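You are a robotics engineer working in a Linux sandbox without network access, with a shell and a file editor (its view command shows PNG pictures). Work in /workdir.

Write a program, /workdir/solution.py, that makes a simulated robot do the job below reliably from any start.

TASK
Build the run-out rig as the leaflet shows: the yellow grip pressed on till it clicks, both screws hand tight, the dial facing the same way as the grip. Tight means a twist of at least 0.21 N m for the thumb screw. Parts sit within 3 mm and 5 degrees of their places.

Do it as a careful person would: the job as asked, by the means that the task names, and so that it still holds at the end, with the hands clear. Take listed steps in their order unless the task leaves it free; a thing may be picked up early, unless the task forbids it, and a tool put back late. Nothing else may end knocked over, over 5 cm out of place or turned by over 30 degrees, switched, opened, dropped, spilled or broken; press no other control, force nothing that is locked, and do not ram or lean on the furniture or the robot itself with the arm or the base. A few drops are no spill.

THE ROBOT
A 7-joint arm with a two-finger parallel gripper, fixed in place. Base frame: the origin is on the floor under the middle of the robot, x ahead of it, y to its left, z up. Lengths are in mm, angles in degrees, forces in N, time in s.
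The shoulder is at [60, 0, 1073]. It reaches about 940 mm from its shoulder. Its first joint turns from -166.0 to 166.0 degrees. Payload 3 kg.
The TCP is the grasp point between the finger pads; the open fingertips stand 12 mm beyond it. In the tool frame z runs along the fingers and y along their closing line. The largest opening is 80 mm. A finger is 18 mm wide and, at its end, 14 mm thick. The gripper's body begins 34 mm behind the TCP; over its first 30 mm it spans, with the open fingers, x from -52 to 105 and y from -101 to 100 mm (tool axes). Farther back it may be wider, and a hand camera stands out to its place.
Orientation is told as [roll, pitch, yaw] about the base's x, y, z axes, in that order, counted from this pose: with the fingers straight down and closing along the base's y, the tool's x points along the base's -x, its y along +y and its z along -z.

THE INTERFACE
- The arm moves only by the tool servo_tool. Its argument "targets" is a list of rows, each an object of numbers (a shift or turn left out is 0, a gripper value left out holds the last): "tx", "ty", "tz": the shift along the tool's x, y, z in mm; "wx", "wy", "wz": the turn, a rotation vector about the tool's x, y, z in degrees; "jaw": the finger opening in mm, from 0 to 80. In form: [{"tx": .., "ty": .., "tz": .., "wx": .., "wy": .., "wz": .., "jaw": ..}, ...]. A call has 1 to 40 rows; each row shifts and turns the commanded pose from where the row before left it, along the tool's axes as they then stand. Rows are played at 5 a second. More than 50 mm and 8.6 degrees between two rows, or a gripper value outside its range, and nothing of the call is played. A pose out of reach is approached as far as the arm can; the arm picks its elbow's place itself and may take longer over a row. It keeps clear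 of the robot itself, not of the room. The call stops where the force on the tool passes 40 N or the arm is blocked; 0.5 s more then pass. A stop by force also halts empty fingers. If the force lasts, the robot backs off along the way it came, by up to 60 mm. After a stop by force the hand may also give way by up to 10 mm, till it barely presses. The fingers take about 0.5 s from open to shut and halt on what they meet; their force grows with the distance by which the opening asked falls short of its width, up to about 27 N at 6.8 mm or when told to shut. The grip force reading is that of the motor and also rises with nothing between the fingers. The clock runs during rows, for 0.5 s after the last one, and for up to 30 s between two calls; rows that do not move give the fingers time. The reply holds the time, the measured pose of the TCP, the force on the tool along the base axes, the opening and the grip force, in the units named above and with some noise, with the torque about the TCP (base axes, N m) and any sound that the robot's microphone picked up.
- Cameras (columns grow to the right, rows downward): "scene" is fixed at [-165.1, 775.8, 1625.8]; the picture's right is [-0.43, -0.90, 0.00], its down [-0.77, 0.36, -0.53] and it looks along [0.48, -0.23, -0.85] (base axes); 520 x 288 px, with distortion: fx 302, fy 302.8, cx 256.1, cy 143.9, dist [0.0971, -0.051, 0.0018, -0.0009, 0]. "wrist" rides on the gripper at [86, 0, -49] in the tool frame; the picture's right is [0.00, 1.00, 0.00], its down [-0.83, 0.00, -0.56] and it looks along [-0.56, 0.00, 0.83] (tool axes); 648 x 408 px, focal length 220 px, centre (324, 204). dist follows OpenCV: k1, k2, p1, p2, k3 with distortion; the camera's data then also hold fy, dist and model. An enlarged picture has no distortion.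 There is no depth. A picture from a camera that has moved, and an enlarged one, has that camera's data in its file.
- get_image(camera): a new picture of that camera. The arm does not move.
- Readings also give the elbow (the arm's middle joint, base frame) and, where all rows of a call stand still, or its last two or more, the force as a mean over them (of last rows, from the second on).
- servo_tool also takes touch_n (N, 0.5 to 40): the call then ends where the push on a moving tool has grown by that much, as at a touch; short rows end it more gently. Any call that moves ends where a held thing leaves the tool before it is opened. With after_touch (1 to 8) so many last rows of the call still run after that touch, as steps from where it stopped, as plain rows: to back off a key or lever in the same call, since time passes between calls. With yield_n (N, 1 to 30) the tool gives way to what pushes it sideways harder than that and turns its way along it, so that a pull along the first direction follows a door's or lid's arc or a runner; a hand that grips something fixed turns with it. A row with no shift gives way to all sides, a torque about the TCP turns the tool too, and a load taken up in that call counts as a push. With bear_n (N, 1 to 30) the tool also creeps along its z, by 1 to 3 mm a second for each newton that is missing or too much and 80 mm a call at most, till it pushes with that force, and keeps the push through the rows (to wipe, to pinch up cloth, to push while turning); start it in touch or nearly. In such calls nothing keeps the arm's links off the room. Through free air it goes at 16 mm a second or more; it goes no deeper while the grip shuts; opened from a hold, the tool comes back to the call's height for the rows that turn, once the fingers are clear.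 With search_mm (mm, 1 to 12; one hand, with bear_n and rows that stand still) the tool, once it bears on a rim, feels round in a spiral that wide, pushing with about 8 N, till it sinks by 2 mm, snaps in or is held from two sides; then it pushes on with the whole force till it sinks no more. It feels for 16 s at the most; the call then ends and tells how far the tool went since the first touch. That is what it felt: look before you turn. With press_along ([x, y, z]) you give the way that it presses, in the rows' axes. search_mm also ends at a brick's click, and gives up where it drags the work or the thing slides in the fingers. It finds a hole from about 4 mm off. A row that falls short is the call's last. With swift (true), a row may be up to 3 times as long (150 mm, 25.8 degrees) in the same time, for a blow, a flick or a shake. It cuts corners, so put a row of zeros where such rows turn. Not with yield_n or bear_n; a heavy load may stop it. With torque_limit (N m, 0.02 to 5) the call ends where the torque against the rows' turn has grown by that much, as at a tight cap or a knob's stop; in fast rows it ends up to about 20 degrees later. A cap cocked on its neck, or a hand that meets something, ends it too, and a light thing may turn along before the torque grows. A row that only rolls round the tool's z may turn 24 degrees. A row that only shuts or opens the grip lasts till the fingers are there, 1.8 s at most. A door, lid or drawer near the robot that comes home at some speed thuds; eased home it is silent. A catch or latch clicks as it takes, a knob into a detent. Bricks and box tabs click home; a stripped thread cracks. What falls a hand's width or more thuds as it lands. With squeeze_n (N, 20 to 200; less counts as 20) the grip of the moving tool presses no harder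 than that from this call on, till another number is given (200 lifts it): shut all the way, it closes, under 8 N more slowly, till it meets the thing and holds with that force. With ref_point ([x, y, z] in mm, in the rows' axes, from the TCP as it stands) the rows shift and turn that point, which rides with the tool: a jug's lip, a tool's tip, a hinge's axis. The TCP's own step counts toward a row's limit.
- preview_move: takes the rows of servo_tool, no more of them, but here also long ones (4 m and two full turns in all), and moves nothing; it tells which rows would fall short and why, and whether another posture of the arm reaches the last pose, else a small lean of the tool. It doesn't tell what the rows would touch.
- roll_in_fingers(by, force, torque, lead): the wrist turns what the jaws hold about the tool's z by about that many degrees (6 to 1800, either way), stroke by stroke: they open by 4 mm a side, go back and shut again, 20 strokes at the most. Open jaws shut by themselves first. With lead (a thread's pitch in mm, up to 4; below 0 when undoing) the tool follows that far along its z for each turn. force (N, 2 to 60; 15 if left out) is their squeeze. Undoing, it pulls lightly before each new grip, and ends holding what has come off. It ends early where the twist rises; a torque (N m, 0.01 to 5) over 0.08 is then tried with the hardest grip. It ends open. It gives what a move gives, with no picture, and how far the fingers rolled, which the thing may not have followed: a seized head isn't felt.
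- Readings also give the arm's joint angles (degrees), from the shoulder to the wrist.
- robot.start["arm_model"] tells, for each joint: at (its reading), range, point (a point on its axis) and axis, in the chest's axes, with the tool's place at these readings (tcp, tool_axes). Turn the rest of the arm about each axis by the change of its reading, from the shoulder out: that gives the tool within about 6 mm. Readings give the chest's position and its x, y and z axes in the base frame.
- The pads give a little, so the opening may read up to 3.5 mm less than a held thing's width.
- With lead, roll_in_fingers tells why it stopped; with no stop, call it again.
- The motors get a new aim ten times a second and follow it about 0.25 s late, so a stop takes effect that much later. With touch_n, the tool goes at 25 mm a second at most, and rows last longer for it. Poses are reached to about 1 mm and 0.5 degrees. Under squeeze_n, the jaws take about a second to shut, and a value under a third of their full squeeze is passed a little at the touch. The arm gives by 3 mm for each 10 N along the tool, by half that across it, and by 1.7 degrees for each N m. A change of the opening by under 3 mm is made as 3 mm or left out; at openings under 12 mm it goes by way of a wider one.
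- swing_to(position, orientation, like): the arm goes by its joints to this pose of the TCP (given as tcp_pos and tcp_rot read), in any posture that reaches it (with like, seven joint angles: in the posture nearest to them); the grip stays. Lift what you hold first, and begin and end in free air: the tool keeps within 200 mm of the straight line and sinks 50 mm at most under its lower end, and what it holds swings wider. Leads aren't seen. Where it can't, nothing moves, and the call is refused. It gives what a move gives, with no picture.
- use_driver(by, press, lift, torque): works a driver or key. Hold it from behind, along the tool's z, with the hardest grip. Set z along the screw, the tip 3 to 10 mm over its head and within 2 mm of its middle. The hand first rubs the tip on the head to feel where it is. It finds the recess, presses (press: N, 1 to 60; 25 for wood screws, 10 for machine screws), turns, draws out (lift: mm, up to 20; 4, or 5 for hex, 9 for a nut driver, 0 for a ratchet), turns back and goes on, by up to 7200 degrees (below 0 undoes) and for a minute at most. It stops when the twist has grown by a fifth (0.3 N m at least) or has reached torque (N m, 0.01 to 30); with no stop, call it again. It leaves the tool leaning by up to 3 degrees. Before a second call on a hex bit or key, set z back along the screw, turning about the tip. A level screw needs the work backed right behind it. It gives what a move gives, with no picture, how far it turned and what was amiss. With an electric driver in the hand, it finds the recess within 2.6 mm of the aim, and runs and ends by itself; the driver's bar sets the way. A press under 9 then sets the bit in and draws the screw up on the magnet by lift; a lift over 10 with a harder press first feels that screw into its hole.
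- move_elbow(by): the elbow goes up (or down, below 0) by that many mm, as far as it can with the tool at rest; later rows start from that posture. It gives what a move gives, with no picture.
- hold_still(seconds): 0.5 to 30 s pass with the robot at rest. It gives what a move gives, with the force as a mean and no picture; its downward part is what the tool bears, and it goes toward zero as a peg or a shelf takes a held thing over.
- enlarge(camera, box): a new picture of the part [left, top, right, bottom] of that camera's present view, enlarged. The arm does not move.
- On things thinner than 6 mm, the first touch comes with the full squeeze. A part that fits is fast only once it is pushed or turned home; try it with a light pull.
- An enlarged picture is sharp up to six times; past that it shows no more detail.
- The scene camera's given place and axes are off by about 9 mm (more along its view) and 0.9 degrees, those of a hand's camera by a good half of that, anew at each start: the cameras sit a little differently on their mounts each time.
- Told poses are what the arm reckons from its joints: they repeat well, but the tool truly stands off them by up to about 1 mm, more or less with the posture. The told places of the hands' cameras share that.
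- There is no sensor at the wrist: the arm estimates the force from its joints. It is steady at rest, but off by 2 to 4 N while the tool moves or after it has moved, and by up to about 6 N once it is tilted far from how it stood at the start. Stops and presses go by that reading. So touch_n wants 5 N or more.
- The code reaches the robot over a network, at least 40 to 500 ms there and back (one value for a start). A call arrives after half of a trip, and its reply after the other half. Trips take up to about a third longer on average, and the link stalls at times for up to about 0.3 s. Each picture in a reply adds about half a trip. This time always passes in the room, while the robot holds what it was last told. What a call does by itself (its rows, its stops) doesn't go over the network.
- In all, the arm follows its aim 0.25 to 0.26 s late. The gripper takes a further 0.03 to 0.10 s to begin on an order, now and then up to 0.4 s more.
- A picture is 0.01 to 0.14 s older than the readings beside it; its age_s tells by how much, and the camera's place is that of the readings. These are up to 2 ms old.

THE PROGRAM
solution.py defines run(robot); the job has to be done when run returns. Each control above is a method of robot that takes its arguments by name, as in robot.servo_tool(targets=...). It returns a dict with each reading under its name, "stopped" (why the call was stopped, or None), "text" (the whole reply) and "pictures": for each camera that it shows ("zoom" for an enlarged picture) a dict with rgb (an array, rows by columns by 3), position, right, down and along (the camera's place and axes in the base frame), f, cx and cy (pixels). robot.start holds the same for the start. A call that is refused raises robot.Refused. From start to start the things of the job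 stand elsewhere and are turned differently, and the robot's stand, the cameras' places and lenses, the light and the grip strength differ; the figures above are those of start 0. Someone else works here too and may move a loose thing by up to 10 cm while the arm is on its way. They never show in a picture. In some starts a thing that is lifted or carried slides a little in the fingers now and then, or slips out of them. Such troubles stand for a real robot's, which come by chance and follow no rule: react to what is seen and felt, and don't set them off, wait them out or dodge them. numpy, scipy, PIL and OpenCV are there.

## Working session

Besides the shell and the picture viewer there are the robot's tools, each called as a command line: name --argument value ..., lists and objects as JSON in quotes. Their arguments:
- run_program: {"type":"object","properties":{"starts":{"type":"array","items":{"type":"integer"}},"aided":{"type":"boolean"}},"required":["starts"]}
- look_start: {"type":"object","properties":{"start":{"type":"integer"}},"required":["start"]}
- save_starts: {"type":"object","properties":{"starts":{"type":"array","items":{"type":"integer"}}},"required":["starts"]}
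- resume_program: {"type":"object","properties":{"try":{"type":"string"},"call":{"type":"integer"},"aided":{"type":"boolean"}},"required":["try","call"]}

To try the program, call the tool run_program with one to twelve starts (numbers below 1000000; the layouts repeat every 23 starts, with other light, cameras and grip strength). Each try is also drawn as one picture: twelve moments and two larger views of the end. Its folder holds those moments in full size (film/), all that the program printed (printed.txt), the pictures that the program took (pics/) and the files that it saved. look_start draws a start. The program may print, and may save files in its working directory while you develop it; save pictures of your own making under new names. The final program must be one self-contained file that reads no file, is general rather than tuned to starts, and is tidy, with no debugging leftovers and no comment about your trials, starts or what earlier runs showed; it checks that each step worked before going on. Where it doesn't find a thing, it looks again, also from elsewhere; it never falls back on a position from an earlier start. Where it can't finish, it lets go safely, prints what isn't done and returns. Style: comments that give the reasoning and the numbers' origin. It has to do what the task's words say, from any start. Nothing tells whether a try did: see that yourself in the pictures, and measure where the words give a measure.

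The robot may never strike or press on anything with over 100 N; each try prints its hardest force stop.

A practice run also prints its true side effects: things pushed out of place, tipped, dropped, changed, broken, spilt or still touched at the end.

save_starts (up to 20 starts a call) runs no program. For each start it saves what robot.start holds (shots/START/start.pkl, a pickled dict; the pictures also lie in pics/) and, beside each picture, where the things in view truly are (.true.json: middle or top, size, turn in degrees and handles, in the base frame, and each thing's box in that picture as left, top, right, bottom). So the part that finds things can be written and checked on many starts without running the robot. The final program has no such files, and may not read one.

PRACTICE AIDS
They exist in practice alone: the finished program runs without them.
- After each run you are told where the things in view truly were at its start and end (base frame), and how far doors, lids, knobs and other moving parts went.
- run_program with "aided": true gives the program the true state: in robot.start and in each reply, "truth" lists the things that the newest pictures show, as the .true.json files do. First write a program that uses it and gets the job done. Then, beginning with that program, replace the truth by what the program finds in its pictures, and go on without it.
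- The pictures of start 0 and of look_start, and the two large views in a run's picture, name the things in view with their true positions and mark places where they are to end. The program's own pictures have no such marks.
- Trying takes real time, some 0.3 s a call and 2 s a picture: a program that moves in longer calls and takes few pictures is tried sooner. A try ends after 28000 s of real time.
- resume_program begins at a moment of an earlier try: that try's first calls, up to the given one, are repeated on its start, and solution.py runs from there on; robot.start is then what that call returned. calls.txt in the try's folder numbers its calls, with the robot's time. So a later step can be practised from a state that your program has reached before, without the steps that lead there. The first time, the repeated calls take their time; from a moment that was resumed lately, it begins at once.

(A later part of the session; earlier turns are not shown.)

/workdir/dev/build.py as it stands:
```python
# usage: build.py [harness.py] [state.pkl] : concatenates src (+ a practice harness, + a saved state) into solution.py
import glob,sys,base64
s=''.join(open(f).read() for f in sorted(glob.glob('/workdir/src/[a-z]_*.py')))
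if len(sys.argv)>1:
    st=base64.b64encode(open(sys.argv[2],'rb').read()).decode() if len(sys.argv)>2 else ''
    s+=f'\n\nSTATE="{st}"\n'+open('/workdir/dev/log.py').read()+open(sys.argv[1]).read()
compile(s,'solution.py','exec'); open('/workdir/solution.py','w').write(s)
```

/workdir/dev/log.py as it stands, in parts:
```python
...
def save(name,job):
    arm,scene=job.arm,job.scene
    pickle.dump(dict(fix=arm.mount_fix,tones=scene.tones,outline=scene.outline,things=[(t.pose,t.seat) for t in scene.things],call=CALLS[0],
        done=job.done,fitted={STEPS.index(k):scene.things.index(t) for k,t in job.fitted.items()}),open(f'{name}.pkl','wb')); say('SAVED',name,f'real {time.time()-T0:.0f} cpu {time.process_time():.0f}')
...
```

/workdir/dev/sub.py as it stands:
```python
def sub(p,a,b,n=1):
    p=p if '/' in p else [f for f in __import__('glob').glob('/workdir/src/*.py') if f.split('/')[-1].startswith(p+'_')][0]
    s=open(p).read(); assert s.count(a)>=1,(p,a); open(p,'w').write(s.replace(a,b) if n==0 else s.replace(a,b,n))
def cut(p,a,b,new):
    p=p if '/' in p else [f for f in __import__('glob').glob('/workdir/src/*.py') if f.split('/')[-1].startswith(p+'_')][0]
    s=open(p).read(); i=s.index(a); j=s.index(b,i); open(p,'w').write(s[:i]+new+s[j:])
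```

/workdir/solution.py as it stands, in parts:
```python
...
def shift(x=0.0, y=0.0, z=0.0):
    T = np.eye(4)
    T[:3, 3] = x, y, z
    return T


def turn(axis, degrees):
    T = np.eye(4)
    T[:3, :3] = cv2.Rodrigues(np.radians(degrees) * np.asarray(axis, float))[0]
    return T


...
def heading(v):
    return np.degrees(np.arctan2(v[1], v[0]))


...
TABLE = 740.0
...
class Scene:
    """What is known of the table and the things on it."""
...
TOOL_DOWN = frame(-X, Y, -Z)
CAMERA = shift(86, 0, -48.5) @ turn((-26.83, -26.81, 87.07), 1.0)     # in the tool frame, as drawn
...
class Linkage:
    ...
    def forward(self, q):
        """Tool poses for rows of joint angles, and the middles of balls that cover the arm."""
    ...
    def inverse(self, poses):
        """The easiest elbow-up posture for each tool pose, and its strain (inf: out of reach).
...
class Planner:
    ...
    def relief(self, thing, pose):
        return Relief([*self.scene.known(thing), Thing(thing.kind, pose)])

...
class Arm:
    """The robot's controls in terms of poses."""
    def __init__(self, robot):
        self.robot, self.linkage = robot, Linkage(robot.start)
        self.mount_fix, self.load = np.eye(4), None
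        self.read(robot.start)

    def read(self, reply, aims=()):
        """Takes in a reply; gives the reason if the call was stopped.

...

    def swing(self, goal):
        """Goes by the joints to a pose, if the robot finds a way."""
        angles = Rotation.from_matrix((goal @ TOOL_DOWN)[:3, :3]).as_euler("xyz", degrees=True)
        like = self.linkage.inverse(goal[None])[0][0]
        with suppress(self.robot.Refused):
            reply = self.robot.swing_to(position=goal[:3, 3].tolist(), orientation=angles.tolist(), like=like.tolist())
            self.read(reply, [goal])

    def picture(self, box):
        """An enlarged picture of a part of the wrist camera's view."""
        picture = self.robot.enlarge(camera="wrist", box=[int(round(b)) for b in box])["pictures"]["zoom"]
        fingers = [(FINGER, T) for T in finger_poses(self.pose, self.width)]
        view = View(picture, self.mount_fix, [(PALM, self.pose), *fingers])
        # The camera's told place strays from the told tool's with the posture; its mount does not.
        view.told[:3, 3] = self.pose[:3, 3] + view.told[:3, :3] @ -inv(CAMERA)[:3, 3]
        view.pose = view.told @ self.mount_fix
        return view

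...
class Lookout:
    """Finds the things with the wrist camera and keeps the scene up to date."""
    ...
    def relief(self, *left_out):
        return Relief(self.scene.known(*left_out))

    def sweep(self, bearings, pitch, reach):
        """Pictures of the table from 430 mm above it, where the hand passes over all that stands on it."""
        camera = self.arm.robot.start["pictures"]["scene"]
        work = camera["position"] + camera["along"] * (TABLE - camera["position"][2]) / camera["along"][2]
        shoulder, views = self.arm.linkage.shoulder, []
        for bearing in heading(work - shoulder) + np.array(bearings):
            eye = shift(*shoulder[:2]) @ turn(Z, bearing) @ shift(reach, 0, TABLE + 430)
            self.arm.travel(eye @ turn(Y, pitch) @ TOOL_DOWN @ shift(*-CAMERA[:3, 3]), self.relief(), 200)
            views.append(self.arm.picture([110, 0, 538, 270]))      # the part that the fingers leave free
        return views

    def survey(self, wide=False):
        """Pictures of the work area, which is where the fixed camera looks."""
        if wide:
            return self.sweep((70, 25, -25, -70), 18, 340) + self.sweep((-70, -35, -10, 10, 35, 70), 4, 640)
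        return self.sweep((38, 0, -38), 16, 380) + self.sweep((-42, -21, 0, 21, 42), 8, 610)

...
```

```bash
cd /workdir && cp solution.py /tmp/diag96.py && cp /tmp/final_v4.py solution.py
```

```text
(no output)
```

```bash
cd /workdir && cp /tmp/src_v4/* src/ && python3 - <<'E'
exec(open('dev/sub.py').read())
sub('h','''        self.read(robot.start)

''','''        self.read(robot.start)
        self.first_pose, self.first_joints = self.pose, self.joints

''')
sub('h','''    def swing(self, goal):
        """Goes by the joints to a pose, if the robot finds a way."""
''','''    def swing(self, goal, like=None):
        """Goes by the joints to a pose, in the posture given or else planned for it, if the robot finds a way."""
''')
sub('h','''        like = self.linkage.inverse(goal[None])[0][0]
''','''        like = self.linkage.inverse(goal[None])[0][0] if like is None else like
''')
sub('h','''    def picture(self, box):''','''    def unwind(self):
        """Swings back to the posture that the arm began in, no lower than it is now."""
        self.swing(shift(z=max(0, (self.pose - self.first_pose)[2, 3])) @ self.first_pose, self.first_joints)

    def picture(self, box):''')
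cut('i','''        for bearing in heading(work - shoulder) + np.array(bearings):''','''            views.append(self.arm.picture([110''','''        bearings = heading(work - shoulder) + np.array(bearings)
        eyes = [shift(*shoulder[:2]) @ turn(Z, bearing) @ shift(reach, 0, TABLE + 430) for bearing in bearings]
        poses = [eye @ turn(Y, pitch) @ TOOL_DOWN @ shift(*-CAMERA[:3, 3]) for eye in eyes]
        for pose in poses:
            try:
                self.arm.travel(pose, self.relief(), 200)
            except Setback:
                if self.arm.pose[2, 3] < pose[2, 3] - 30:       # too low to swing safely
                    raise
                # Far to the side, the elbow can get caught behind the robot's body. Starting afresh
                # by way of the pose that lies most nearly ahead draws it out over the top.
                self.arm.unwind()
                for stop in (poses[np.abs(bearings).argmin()], pose):
                    self.arm.travel(stop, self.relief(), 200)
''')
E
python3 dev/build.py && cp solution.py /tmp/final_v5.py && diff /tmp/final_v4.py solution.py | wc -l && cat >> solution.py <<'E'


def run(robot):
    arm = Arm(robot)
    arm.first_pose, arm.first_joints = shift(-127.6, 365.6, 1092.1) @ TOOL_DOWN, np.array(robot.start["arm_model"]["at"])
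    travel = arm.travel
    def tr(*a):
        try:
            travel(*a)
        finally:
            print(" travel", a[0][:3, 3].round(), arm.pose[:3, 3].round(), arm.joints, arm.reply["elbow"])
    arm.travel = tr
    arm.picture = lambda box: None
    look = Lookout(arm, Scene())
    robot.start["pictures"]["scene"] = {"position": np.array([251.0, -113.4, 1609.0]), "along": np.array([-0.0191, 0.6242, -0.781])}
    try:
        look.survey()
        print("survey ok", arm.joints)
    except Exception as e:
        print("exc", repr(e))
E
```

```text
36
```

resume_program --try "048_start96" --call 1

```text
start 96: the program ran to its end; ended at 19 s after 9 calls; force stops 0; side effects: none; picture: runs/054_start96/film.png
truly, at the start (base frame, mm): rig base middle [215.0, 526.0, 754.0], turned -146.0 degrees; vee block middle [359.0, 341.0, 756.0], turned -20.0 degrees; vee block middle [-149.0, 719.0, 756.0], turned -21.0 degrees; end stop middle [32.0, 599.0, 759.0], turned -123.0 degrees; test bar middle [47.0, 797.0, 818.0], turned -45.0 degrees; bridge pillar middle [216.0, 718.0, 769.0], turned -18.0 degrees; bridge pillar middle [18.0, 658.0, 769.0], turned 91.0 degrees; gauge bridge middle [69.0, 480.0, 746.0], turned 141.0 degrees; brass bush middle [348.0, 607.0, 751.0], turned -155.0 degrees; dial gauge middle [609.0, 405.0, 750.0], turned -54.0 degrees; turning grip middle [176.0, 770.0, 749.0], turned 58.0 degrees; thumb screw middle [230.0, 268.0, 749.0], turned -45.0 degrees; thumb screw middle [433.0, 469.0, 749.0], turned 15.0 degrees
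truly, at the end (base frame, mm): rig base middle [215.0, 526.0, 754.0], turned -146.0 degrees; vee block middle [359.0, 341.0, 756.0], turned -20.0 degrees; vee block middle [-149.0, 719.0, 756.0], turned -21.0 degrees; end stop middle [32.0, 599.0, 759.0], turned -123.0 degrees; test bar middle [47.0, 797.0, 818.0], turned -45.0 degrees; bridge pillar middle [216.0, 718.0, 769.0], turned -18.0 degrees; bridge pillar middle [18.0, 658.0, 769.0], turned 91.0 degrees; gauge bridge middle [69.0, 480.0, 746.0], turned 141.0 degrees; brass bush middle [348.0, 607.0, 751.0], turned -155.0 degrees; dial gauge middle [609.0, 405.0, 750.0], turned -54.0 degrees; turning grip middle [176.0, 770.0, 749.0], turned 58.0 degrees; thumb screw middle [230.0, 268.0, 749.0], turned -45.0 degrees; thumb screw middle [433.0, 469.0, 749.0], turned 15.0 degrees
 travel [-106.  417. 1100.] [-106.  417. 1100.] [ 11.9 -68.2  67.9 116.5  49.  109.8 -45.6] [-231.9, 16.8, 1218.9]
 travel [ 186.  431. 1100.] [  -5.  444. 1100.] [ -6.9 -79.1  64.4 115.1  55.3 118.4 -51.5] [-232.1, 110.0, 1168.0]
 travel [ 425.  262. 1100.] [  -4.  444. 1100.] [ -7.  -79.   64.4 115.1  55.2 118.3 -51.2] [-232.1, 110.8, 1168.0]
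 travel [ 425.  262. 1100.] [ -72.  392. 1100.] [ 15.9 -81.3  58.7 132.   60.5 107.3  53.4] [-254.1, -16.0, 1163.2]
exc Setback('the arm falls short of its goal')
```

```bash
cd /workdir && cp solution.py /tmp/diag96.py && cp /tmp/final_v4.py solution.py
```

```text
(no output)
```

```bash
cd /workdir && cp /tmp/src_v4/* src/ && python3 - <<'E'
exec(open('dev/sub.py').read())
sub('h','''    def swing(self, goal):
        """Goes by the joints to a pose, if the robot finds a way."""
''','''    def swing(self, goal, like=None):
        """Goes by the joints to a pose, in the posture given or else planned for it, if the robot finds a way."""
''')
sub('h','''        like = self.linkage.inverse(goal[None])[0][0]
''','''        like = self.linkage.inverse(goal[None])[0][0] if like is None else like
''')
sub('h','''    def picture(self, box):''','''    def unwind(self, goal):
        """Takes the joints to the posture planned for a high pose in short swings, none of them lower than it."""
        postures = np.linspace(self.joints, self.linkage.inverse(goal[None])[0][0], 7)[1:]
        for q, pose in zip(postures, self.linkage.forward(postures)[0]):
            self.swing(shift(z=max(0, (goal - pose)[2, 3])) @ pose, q)

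    def picture(self, box):''')
sub('i','''            self.arm.travel(eye @ turn(Y, pitch) @ TOOL_DOWN @ shift(*-CAMERA[:3, 3]), self.relief(), 200)
''','''            pose = eye @ turn(Y, pitch) @ TOOL_DOWN @ shift(*-CAMERA[:3, 3])
            try:
                self.arm.travel(pose, self.relief(), 200)
            except Setback:
                if self.arm.pose[2, 3] < pose[2, 3] - 30:       # too low to swing safely
                    raise
                # Far to the side, the elbow can sink backwards onto the robot's body, too far for one swing to mend.
                self.arm.unwind(pose)
                self.arm.travel(pose, self.relief(), 200)
''')
E
python3 dev/build.py && cp solution.py /tmp/final_v5.py && cat >> solution.py <<'E'


def run(robot):
    arm = Arm(robot)
    travel, swing = arm.travel, arm.swing
    def tr(*a):
        try:
            travel(*a)
        finally:
            print(" travel", a[0][:3, 3].round(), arm.pose[:3, 3].round(), arm.joints, arm.reply["elbow"])
    def sw(*a):
        swing(*a)
        print("   swing", a[0][:3, 3].round(), arm.pose[:3, 3].round(), arm.joints)
    arm.travel, arm.swing = tr, sw
    arm.picture = lambda box: None
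    look = Lookout(arm, Scene())
    robot.start["pictures"]["scene"] = {"position": np.array([251.0, -113.4, 1609.0]), "along": np.array([-0.0191, 0.6242, -0.781])}
    try:
        look.survey()
        print("survey ok", arm.joints)
    except Exception as e:
        print("exc", repr(e))
E
```

```text
(no output)
```

resume_program --try "048_start96" --call 1

```text
start 96: the program ran to its end; ended at 15 s after 14 calls; force stops 0; side effects: none; picture: runs/055_start96/film.png
truly, at the start (base frame, mm): rig base middle [215.0, 526.0, 754.0], turned -146.0 degrees; vee block middle [359.0, 341.0, 756.0], turned -20.0 degrees; vee block middle [-149.0, 719.0, 756.0], turned -21.0 degrees; end stop middle [32.0, 599.0, 759.0], turned -123.0 degrees; test bar middle [47.0, 797.0, 818.0], turned -45.0 degrees; bridge pillar middle [216.0, 718.0, 769.0], turned -18.0 degrees; bridge pillar middle [18.0, 658.0, 769.0], turned 91.0 degrees; gauge bridge middle [69.0, 480.0, 746.0], turned 141.0 degrees; brass bush middle [348.0, 607.0, 751.0], turned -155.0 degrees; dial gauge middle [609.0, 405.0, 750.0], turned -54.0 degrees; turning grip middle [176.0, 770.0, 749.0], turned 58.0 degrees; thumb screw middle [230.0, 268.0, 749.0], turned -45.0 degrees; thumb screw middle [433.0, 469.0, 749.0], turned 15.0 degrees
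truly, at the end (base frame, mm): rig base middle [215.0, 526.0, 754.0], turned -146.0 degrees; vee block middle [359.0, 341.0, 756.0], turned -20.0 degrees; vee block middle [-149.0, 719.0, 756.0], turned -21.0 degrees; end stop middle [32.0, 599.0, 759.0], turned -123.0 degrees; test bar middle [47.0, 797.0, 818.0], turned -45.0 degrees; bridge pillar middle [216.0, 718.0, 769.0], turned -18.0 degrees; bridge pillar middle [18.0, 658.0, 769.0], turned 91.0 degrees; gauge bridge middle [69.0, 480.0, 746.0], turned 141.0 degrees; brass bush middle [348.0, 607.0, 751.0], turned -155.0 degrees; dial gauge middle [609.0, 405.0, 750.0], turned -54.0 degrees; turning grip middle [176.0, 770.0, 749.0], turned 58.0 degrees; thumb screw middle [230.0, 268.0, 749.0], turned -45.0 degrees; thumb screw middle [433.0, 469.0, 749.0], turned 15.0 degrees
   swing [-106.  417. 1100.] [-106.  417. 1100.] [ 11.9 -68.2  67.9 116.5  49.  109.8 -45.6]
 travel [-106.  417. 1100.] [-106.  417. 1100.] [ 11.9 -68.2  67.9 116.5  49.  109.8 -45.6] [-231.9, 16.8, 1218.9]
   swing [ 186.  431. 1100.] [  -5.  444. 1100.] [ -6.9 -79.1  64.4 115.1  55.3 118.4 -51.5]
 travel [ 186.  431. 1100.] [  -5.  444. 1100.] [ -6.9 -79.1  64.4 115.1  55.3 118.4 -51.5] [-232.1, 110.0, 1168.0]
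   swing [ 425.  262. 1100.] [  -4.  444. 1100.] [ -7.  -79.   64.4 115.1  55.2 118.3 -51.2]
 travel [ 425.  262. 1100.] [  -4.  444. 1100.] [ -7.  -79.   64.4 115.1  55.2 118.3 -51.2] [-232.1, 110.8, 1168.0]
   swing [  14.  407. 1219.] [  -4.  444. 1100.] [ -7.  -79.   64.4 115.1  55.2 118.3 -51.2]
   swing [  79.  362. 1295.] [  -4.  444. 1100.] [ -7.  -79.   64.4 115.1  55.2 118.3 -51.2]
   swing [ 174.  326. 1313.] [  -4.  444. 1100.] [ -7.  -79.   64.4 115.1  55.2 118.3 -51.2]
   swing [ 275.  304. 1276.] [  -4.  444. 1100.] [ -7.  -79.   64.4 115.1  55.2 118.3 -51.2]
   swing [ 361.  287. 1197.] [  -4.  444. 1100.] [ -7.  -79.   64.4 115.1  55.2 118.3 -51.2]
   swing [ 425.  262. 1100.] [  -4.  444. 1100.] [ -7.  -79.   64.4 115.1  55.2 118.3 -51.2]
   swing [ 425.  262. 1100.] [  -4.  444. 1100.] [ -7.  -79.   64.4 115.1  55.2 118.3 -51.2]
 travel [ 425.  262. 1100.] [  -4.  444. 1100.] [ -7.  -79.   64.4 115.1  55.2 118.3 -51.2] [-232.1, 110.8, 1168.0]
exc Setback('the arm falls short of its goal')
```

```bash
cd /workdir && cp solution.py /tmp/diag96.py && cp /tmp/final_v4.py solution.py; cat runs/055_start96/printed.txt
```

```text
   swing [-106.  417. 1100.] [-106.  417. 1100.] [ 11.9 -68.2  67.9 116.5  49.  109.8 -45.6]
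 travel [-106.  417. 1100.] [-106.  417. 1100.] [ 11.9 -68.2  67.9 116.5  49.  109.8 -45.6] [-231.9, 16.8, 1218.9]
   swing [ 186.  431. 1100.] [  -5.  444. 1100.] [ -6.9 -79.1  64.4 115.1  55.3 118.4 -51.5]
 travel [ 186.  431. 1100.] [  -5.  444. 1100.] [ -6.9 -79.1  64.4 115.1  55.3 118.4 -51.5] [-232.1, 110.0, 1168.0]
   swing [ 425.  262. 1100.] [  -4.  444. 1100.] [ -7.  -79.   64.4 115.1  55.2 118.3 -51.2]
 travel [ 425.  262. 1100.] [  -4.  444. 1100.] [ -7.  -79.   64.4 115.1  55.2 118.3 -51.2] [-232.1, 110.8, 1168.0]
   swing [  14.  407. 1219.] [  -4.  444. 1100.] [ -7.  -79.   64.4 115.1  55.2 118.3 -51.2]
   swing [  79.  362. 1295.] [  -4.  444. 1100.] [ -7.  -79.   64.4 115.1  55.2 118.3 -51.2]
   swing [ 174.  326. 1313.] [  -4.  444. 1100.] [ -7.  -79.   64.4 115.1  55.2 118.3 -51.2]
   swing [ 275.  304. 1276.] [  -4.  444. 1100.] [ -7.  -79.   64.4 115.1  55.2 118.3 -51.2]
   swing [ 361.  287. 1197.] [  -4.  444. 1100.] [ -7.  -79.   64.4 115.1  55.2 118.3 -51.2]
   swing [ 425.  262. 1100.] [  -4.  444. 1100.] [ -7.  -79.   64.4 115.1  55.2 118.3 -51.2]
   swing [ 425.  262. 1100.] [  -4.  444. 1100.] [ -7.  -79.   64.4 115.1  55.2 118.3 -51.2]
 travel [ 425.  262. 1100.] [  -4.  444. 1100.] [ -7.  -79.   64.4 115.1  55.2 118.3 -51.2] [-232.1, 110.8, 1168.0]
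exc Setback('the arm falls short of its goal')
```

```bash
cd /workdir && cp /tmp/src_v4/* src/ && cp /tmp/final_v4.py solution.py && cmp solution.py runs/048_start110/solution.py && echo same-as-tested && python3 - <<'E'
import glob
from PIL import Image, ImageDraw
rows=[]
W,H=400,252
sheet=Image.new('RGB',(W*4,H*6))
for r,s in enumerate((68,101,110)):
    f=sorted(glob.glob(f'runs/048_start{s}/pics/*_zoom.png'))
    pick=f[-20::3][:4]+f[-4:]
    for k,p in enumerate(pick):
        im=Image.open(p).convert('RGB').resize((W,H)); ImageDraw.Draw(im).text((4,4),f'{s} {p[-13:]}',fill=(255,0,0))
        sheet.paste(im,((k%4)*W,(2*r+k//4)*H))
sheet.save('/tmp/ends48.png')
E
```

```text
same-as-tested
```

View /tmp/ends48.png

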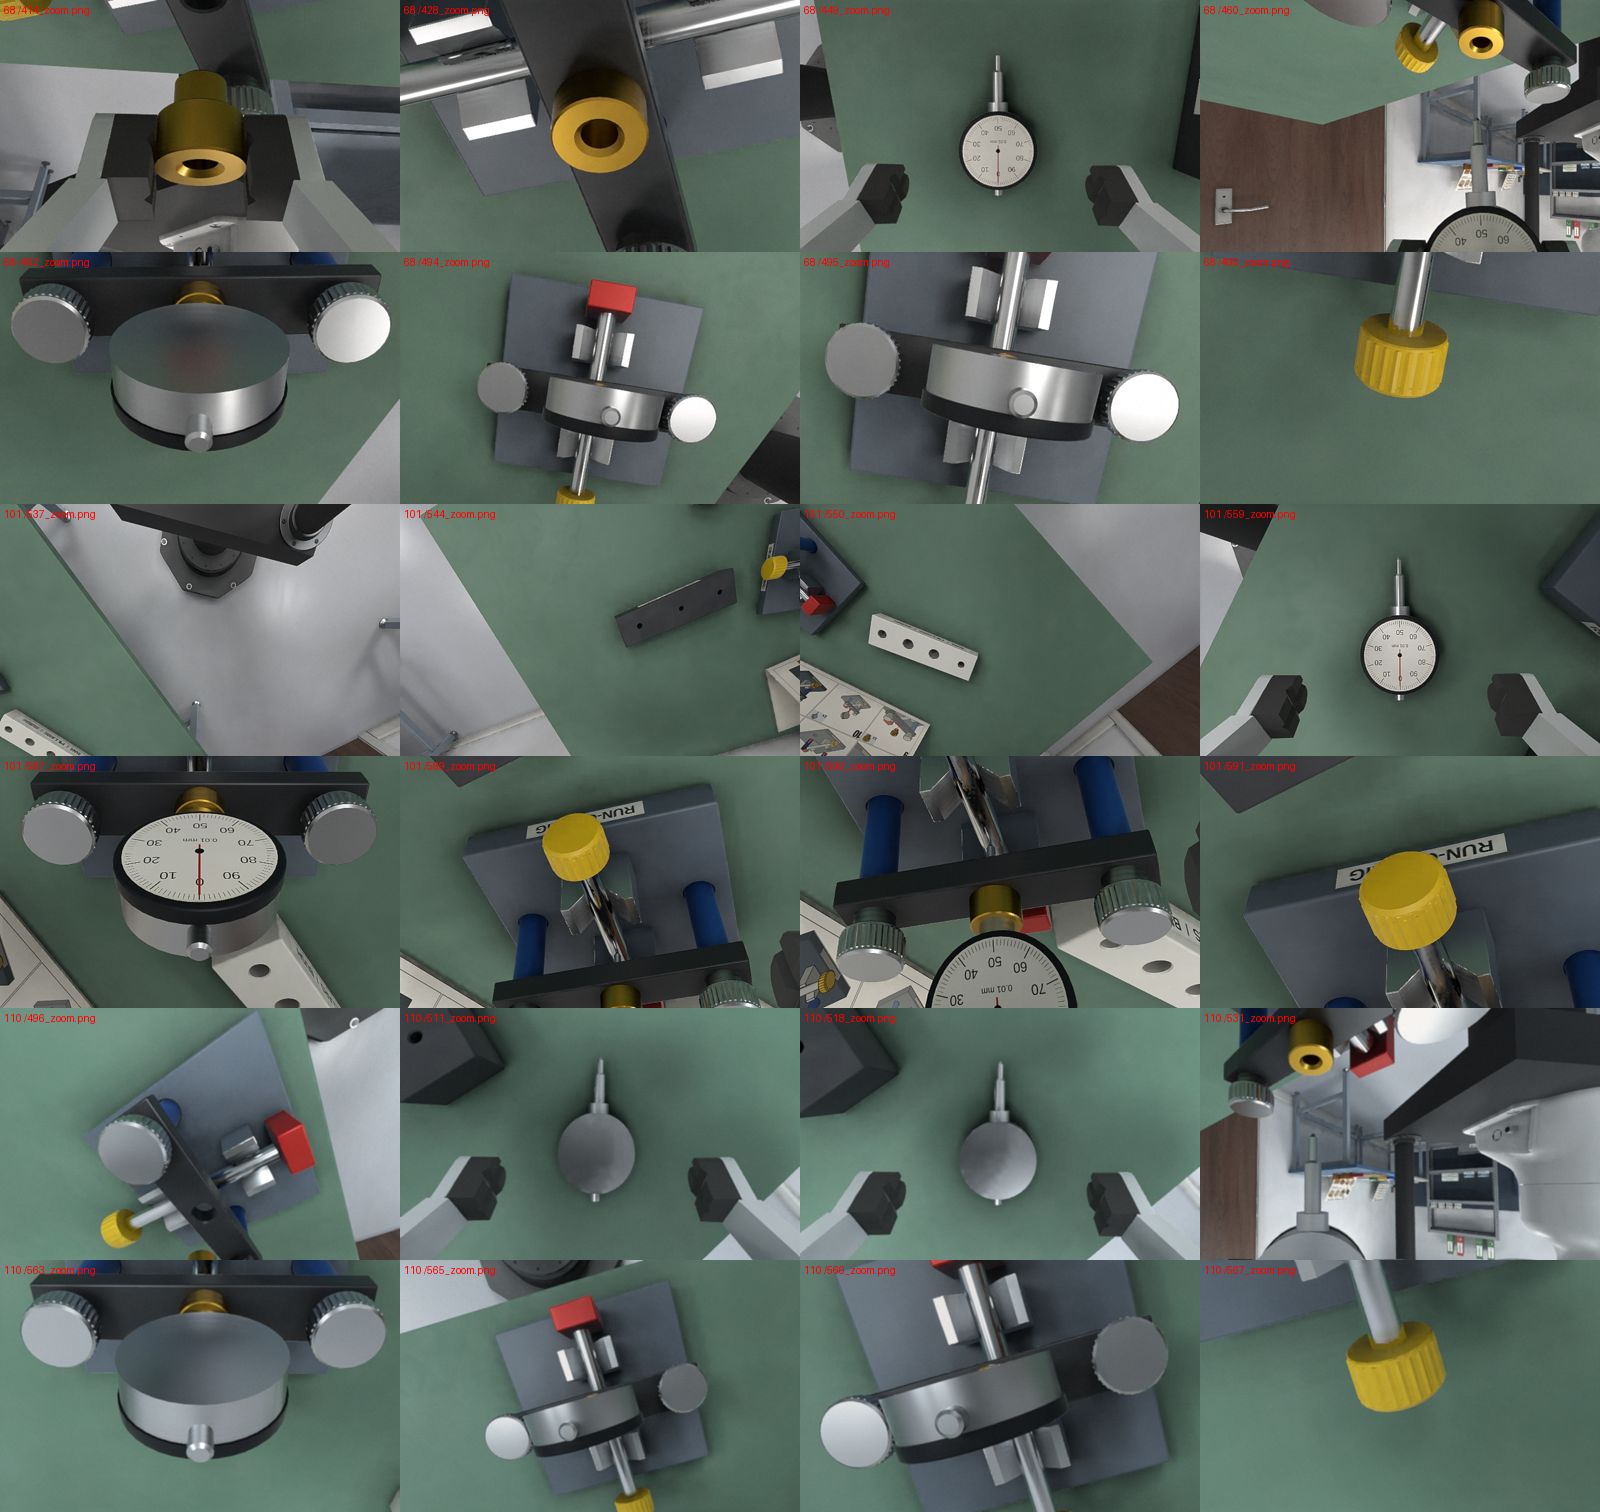

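View /workdir/runs/048_start110/film.png

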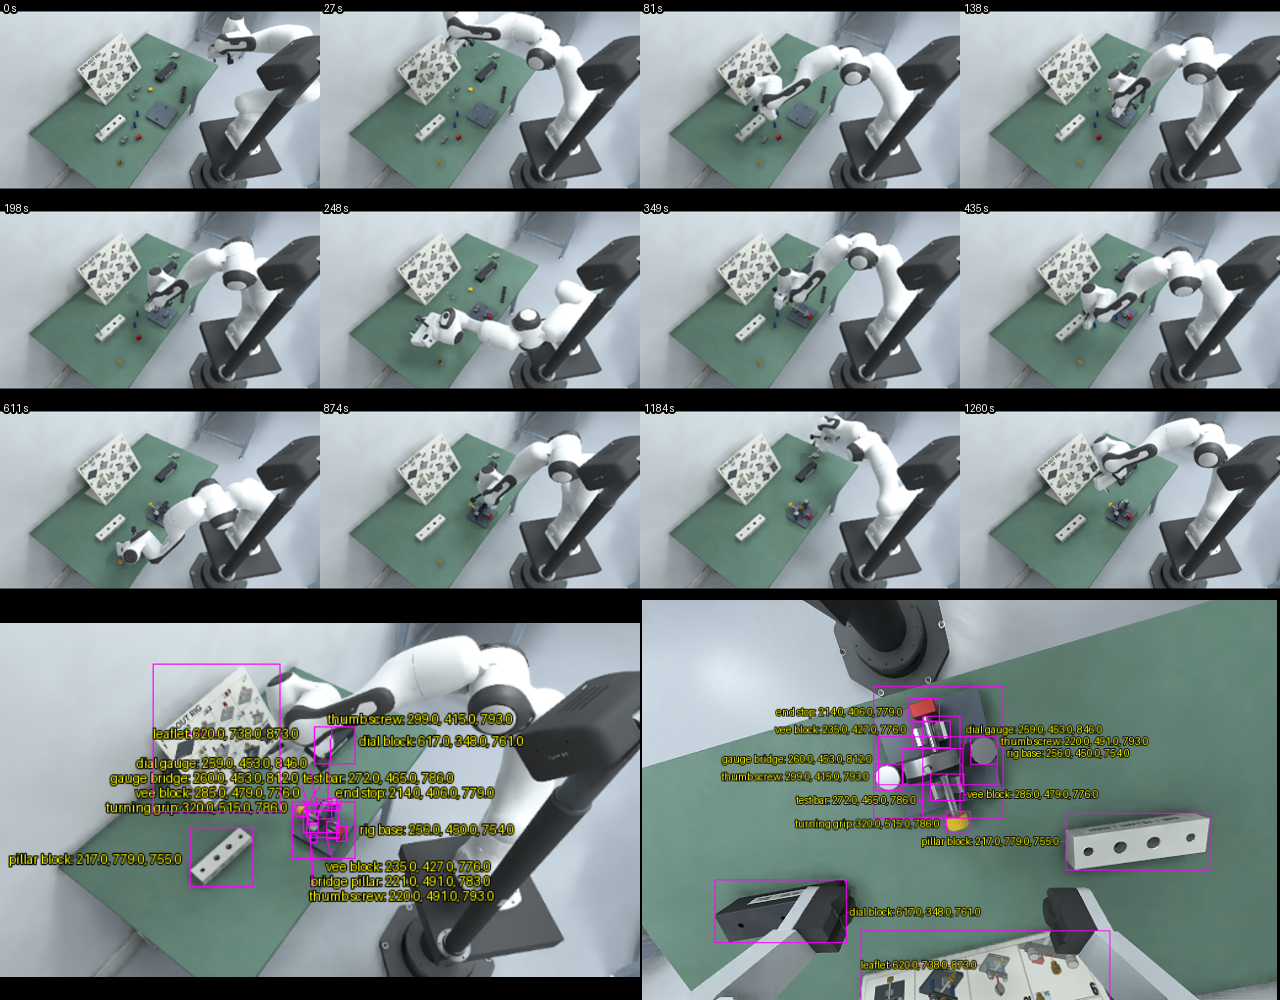

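```bash
cd /workdir && cp /tmp/src_v4/* src/ && python3 - <<'E'
exec(open('dev/sub.py').read())
sub('h','''        self.read(robot.start)

''','''        self.read(robot.start)
        self.first_pose, self.first_joints = self.pose, self.joints

''')
sub('h','''    def swing(self, goal):
        """Goes by the joints to a pose, if the robot finds a way."""
''','''    def swing(self, goal, like=None):
        """Goes by the joints to a pose, in the posture given or else planned for it, if the robot finds a way."""
''')
sub('h','''        like = self.linkage.inverse(goal[None])[0][0]
''','''        like = self.linkage.inverse(goal[None])[0][0] if like is None else like
''')
sub('h','''    def picture(self, box):''','''    def unwind(self, goal):
        """Swings back to the first posture, then in stages to the one planned for a high pose, keeping as high."""
        postures = np.linspace(self.first_joints, self.linkage.inverse(goal[None])[0][0], 7)
        for q, pose in zip(postures, [self.first_pose, *self.linkage.forward(postures[1:])[0]]):
            self.swing(shift(z=max(0, (goal - pose)[2, 3])) @ pose, q)

    def picture(self, box):''')
sub('i','''            self.arm.travel(eye @ turn(Y, pitch) @ TOOL_DOWN @ shift(*-CAMERA[:3, 3]), self.relief(), 200)
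''','''            pose = eye @ turn(Y, pitch) @ TOOL_DOWN @ shift(*-CAMERA[:3, 3])
            try:
                self.arm.travel(pose, self.relief(), 200)
            except Setback:
                if self.arm.pose[2, 3] < pose[2, 3] - 30:       # too low to swing safely
                    raise
                # Far to the side, the elbow can sink backwards onto the robot's body, too far for one swing to mend.
                self.arm.unwind(pose)
                self.arm.travel(pose, self.relief(), 200)
''')
E
python3 dev/build.py && cp solution.py /tmp/final_v5.py && cat >> solution.py <<'E'


def run(robot):
    arm = Arm(robot)
    arm.first_pose, arm.first_joints = shift(-127.6, 365.6, 1092.1) @ TOOL_DOWN, np.array(robot.start["arm_model"]["at"])
    travel, swing = arm.travel, arm.swing
    def tr(*a):
        try:
            travel(*a)
        finally:
            print(" travel", a[0][:3, 3].round(), arm.pose[:3, 3].round(), arm.joints)
    def sw(*a):
        swing(*a)
        print("   swing", a[0][:3, 3].round(), arm.pose[:3, 3].round(), arm.joints)
    arm.travel, arm.swing = tr, sw
    arm.picture = lambda box: None
    look = Lookout(arm, Scene())
    robot.start["pictures"]["scene"] = {"position": np.array([251.0, -113.4, 1609.0]), "along": np.array([-0.0191, 0.6242, -0.781])}
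    try:
        look.survey()
        print("survey ok", arm.joints)
    except Exception as e:
        print("exc", repr(e))
E
```

```text
(no output)
```

resume_program --try "048_start96" --call 1

```text
start 96: the program ran to its end; ended at 21 s after 15 calls; force stops 0; side effects: none; picture: runs/056_start96/film.png
truly, at the start (base frame, mm): rig base middle [215.0, 526.0, 754.0], turned -146.0 degrees; vee block middle [359.0, 341.0, 756.0], turned -20.0 degrees; vee block middle [-149.0, 719.0, 756.0], turned -21.0 degrees; end stop middle [32.0, 599.0, 759.0], turned -123.0 degrees; test bar middle [47.0, 797.0, 818.0], turned -45.0 degrees; bridge pillar middle [216.0, 718.0, 769.0], turned -18.0 degrees; bridge pillar middle [18.0, 658.0, 769.0], turned 91.0 degrees; gauge bridge middle [69.0, 480.0, 746.0], turned 141.0 degrees; brass bush middle [348.0, 607.0, 751.0], turned -155.0 degrees; dial gauge middle [609.0, 405.0, 750.0], turned -54.0 degrees; turning grip middle [176.0, 770.0, 749.0], turned 58.0 degrees; thumb screw middle [230.0, 268.0, 749.0], turned -45.0 degrees; thumb screw middle [433.0, 469.0, 749.0], turned 15.0 degrees
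truly, at the end (base frame, mm): rig base middle [215.0, 526.0, 754.0], turned -146.0 degrees; vee block middle [359.0, 341.0, 756.0], turned -20.0 degrees; vee block middle [-149.0, 719.0, 756.0], turned -21.0 degrees; end stop middle [32.0, 599.0, 759.0], turned -123.0 degrees; test bar middle [47.0, 797.0, 818.0], turned -45.0 degrees; bridge pillar middle [216.0, 718.0, 769.0], turned -18.0 degrees; bridge pillar middle [18.0, 658.0, 769.0], turned 91.0 degrees; gauge bridge middle [69.0, 480.0, 746.0], turned 141.0 degrees; brass bush middle [348.0, 607.0, 751.0], turned -155.0 degrees; dial gauge middle [609.0, 405.0, 750.0], turned -54.0 degrees; turning grip middle [176.0, 770.0, 749.0], turned 58.0 degrees; thumb screw middle [230.0, 268.0, 749.0], turned -45.0 degrees; thumb screw middle [433.0, 469.0, 749.0], turned 15.0 degrees
   swing [-106.  417. 1100.] [-106.  417. 1100.] [ 11.9 -68.2  67.9 116.5  49.  109.8 -45.6]
 travel [-106.  417. 1100.] [-106.  417. 1100.] [ 11.9 -68.2  67.9 116.5  49.  109.8 -45.6]
   swing [ 186.  431. 1100.] [  -5.  445. 1100.] [ -7.1 -79.1  64.3 115.   55.4 118.5 -51.4]
 travel [ 186.  431. 1100.] [  -5.  445. 1100.] [ -7.1 -79.1  64.3 115.   55.4 118.5 -51.4]
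   swing [ 425.  262. 1100.] [  -4.  445. 1100.] [ -7.1 -79.1  64.4 115.   55.3 118.4 -51.5]
 travel [ 425.  262. 1100.] [  -4.  445. 1100.] [ -7.1 -79.1  64.4 115.   55.3 118.4 -51.5]
   swing [-128.  366. 1100.] [-128.  366. 1099.] [ 54.4 -44.5  52.3 137.9  34.6  76.   87.8]
   swing [ -55.  393. 1135.] [-128.  366. 1099.] [ 54.4 -44.5  52.3 137.9  34.6  76.   87.8]
   swing [  35.  408. 1159.] [-128.  366. 1099.] [ 54.4 -44.5  52.3 137.9  34.6  76.   87.8]
   swing [ 136.  406. 1164.] [-128.  366. 1099.] [ 54.4 -44.5  52.3 137.9  34.6  76.   87.8]
   swing [ 240.  383. 1153.] [-128.  366. 1099.] [ 54.4 -44.5  52.3 137.9  34.6  76.   87.8]
   swing [ 339.  335. 1129.] [-128.  366. 1099.] [ 54.4 -44.5  52.3 137.9  34.6  76.   87.8]
   swing [ 425.  262. 1100.] [-128.  366. 1099.] [ 54.4 -44.5  52.3 137.9  34.6  76.   87.8]
   swing [ 425.  262. 1100.] [ -73.  393. 1100.] [ 15.9 -81.3  58.8 131.8  60.3 107.4  53.6]
 travel [ 425.  262. 1100.] [ -73.  393. 1100.] [ 15.9 -81.3  58.8 131.8  60.3 107.4  53.6]
exc Setback('the arm falls short of its goal')
```

```bash
cd /workdir && cp /tmp/final_v4.py solution.py
```

```text
(no output)
```

```bash
cd /workdir && cp /tmp/src_v4/* src/ && cmp solution.py runs/048_start67/solution.py && echo "identical to the tested file" && python3 -m py_compile solution.py && grep -c "^def run" solution.py && grep -n "^import\|^from" solution.py; grep -n -i "open(\|pickle\|truth\|imwrite\|\.save(\|debug" solution.py; grep -h "Setback in fitting" runs/048_start*/printed.txt | sort | uniq -c
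```

```text
identical to the tested file
1
7:import itertools
8:from collections import Counter
9:from contextlib import contextmanager, suppress
10:from functools import cached_property, partial
12:import cv2
13:import numpy as np
14:from scipy.optimize import least_squares
15:from scipy.spatial.transform import Rotation
      3 Setback in fitting the bush: the bush has slipped out of the fingers.
      1 Setback in fitting the dial: the dial has slipped out of the fingers.
      3 Setback in fitting the end stop: the end stop has slipped out of the fingers.
      1 Setback in fitting the first pillar: the pillar has shifted in the fingers.
      1 Setback in fitting the second screw: the thumb screw has slipped out of the fingers.
```

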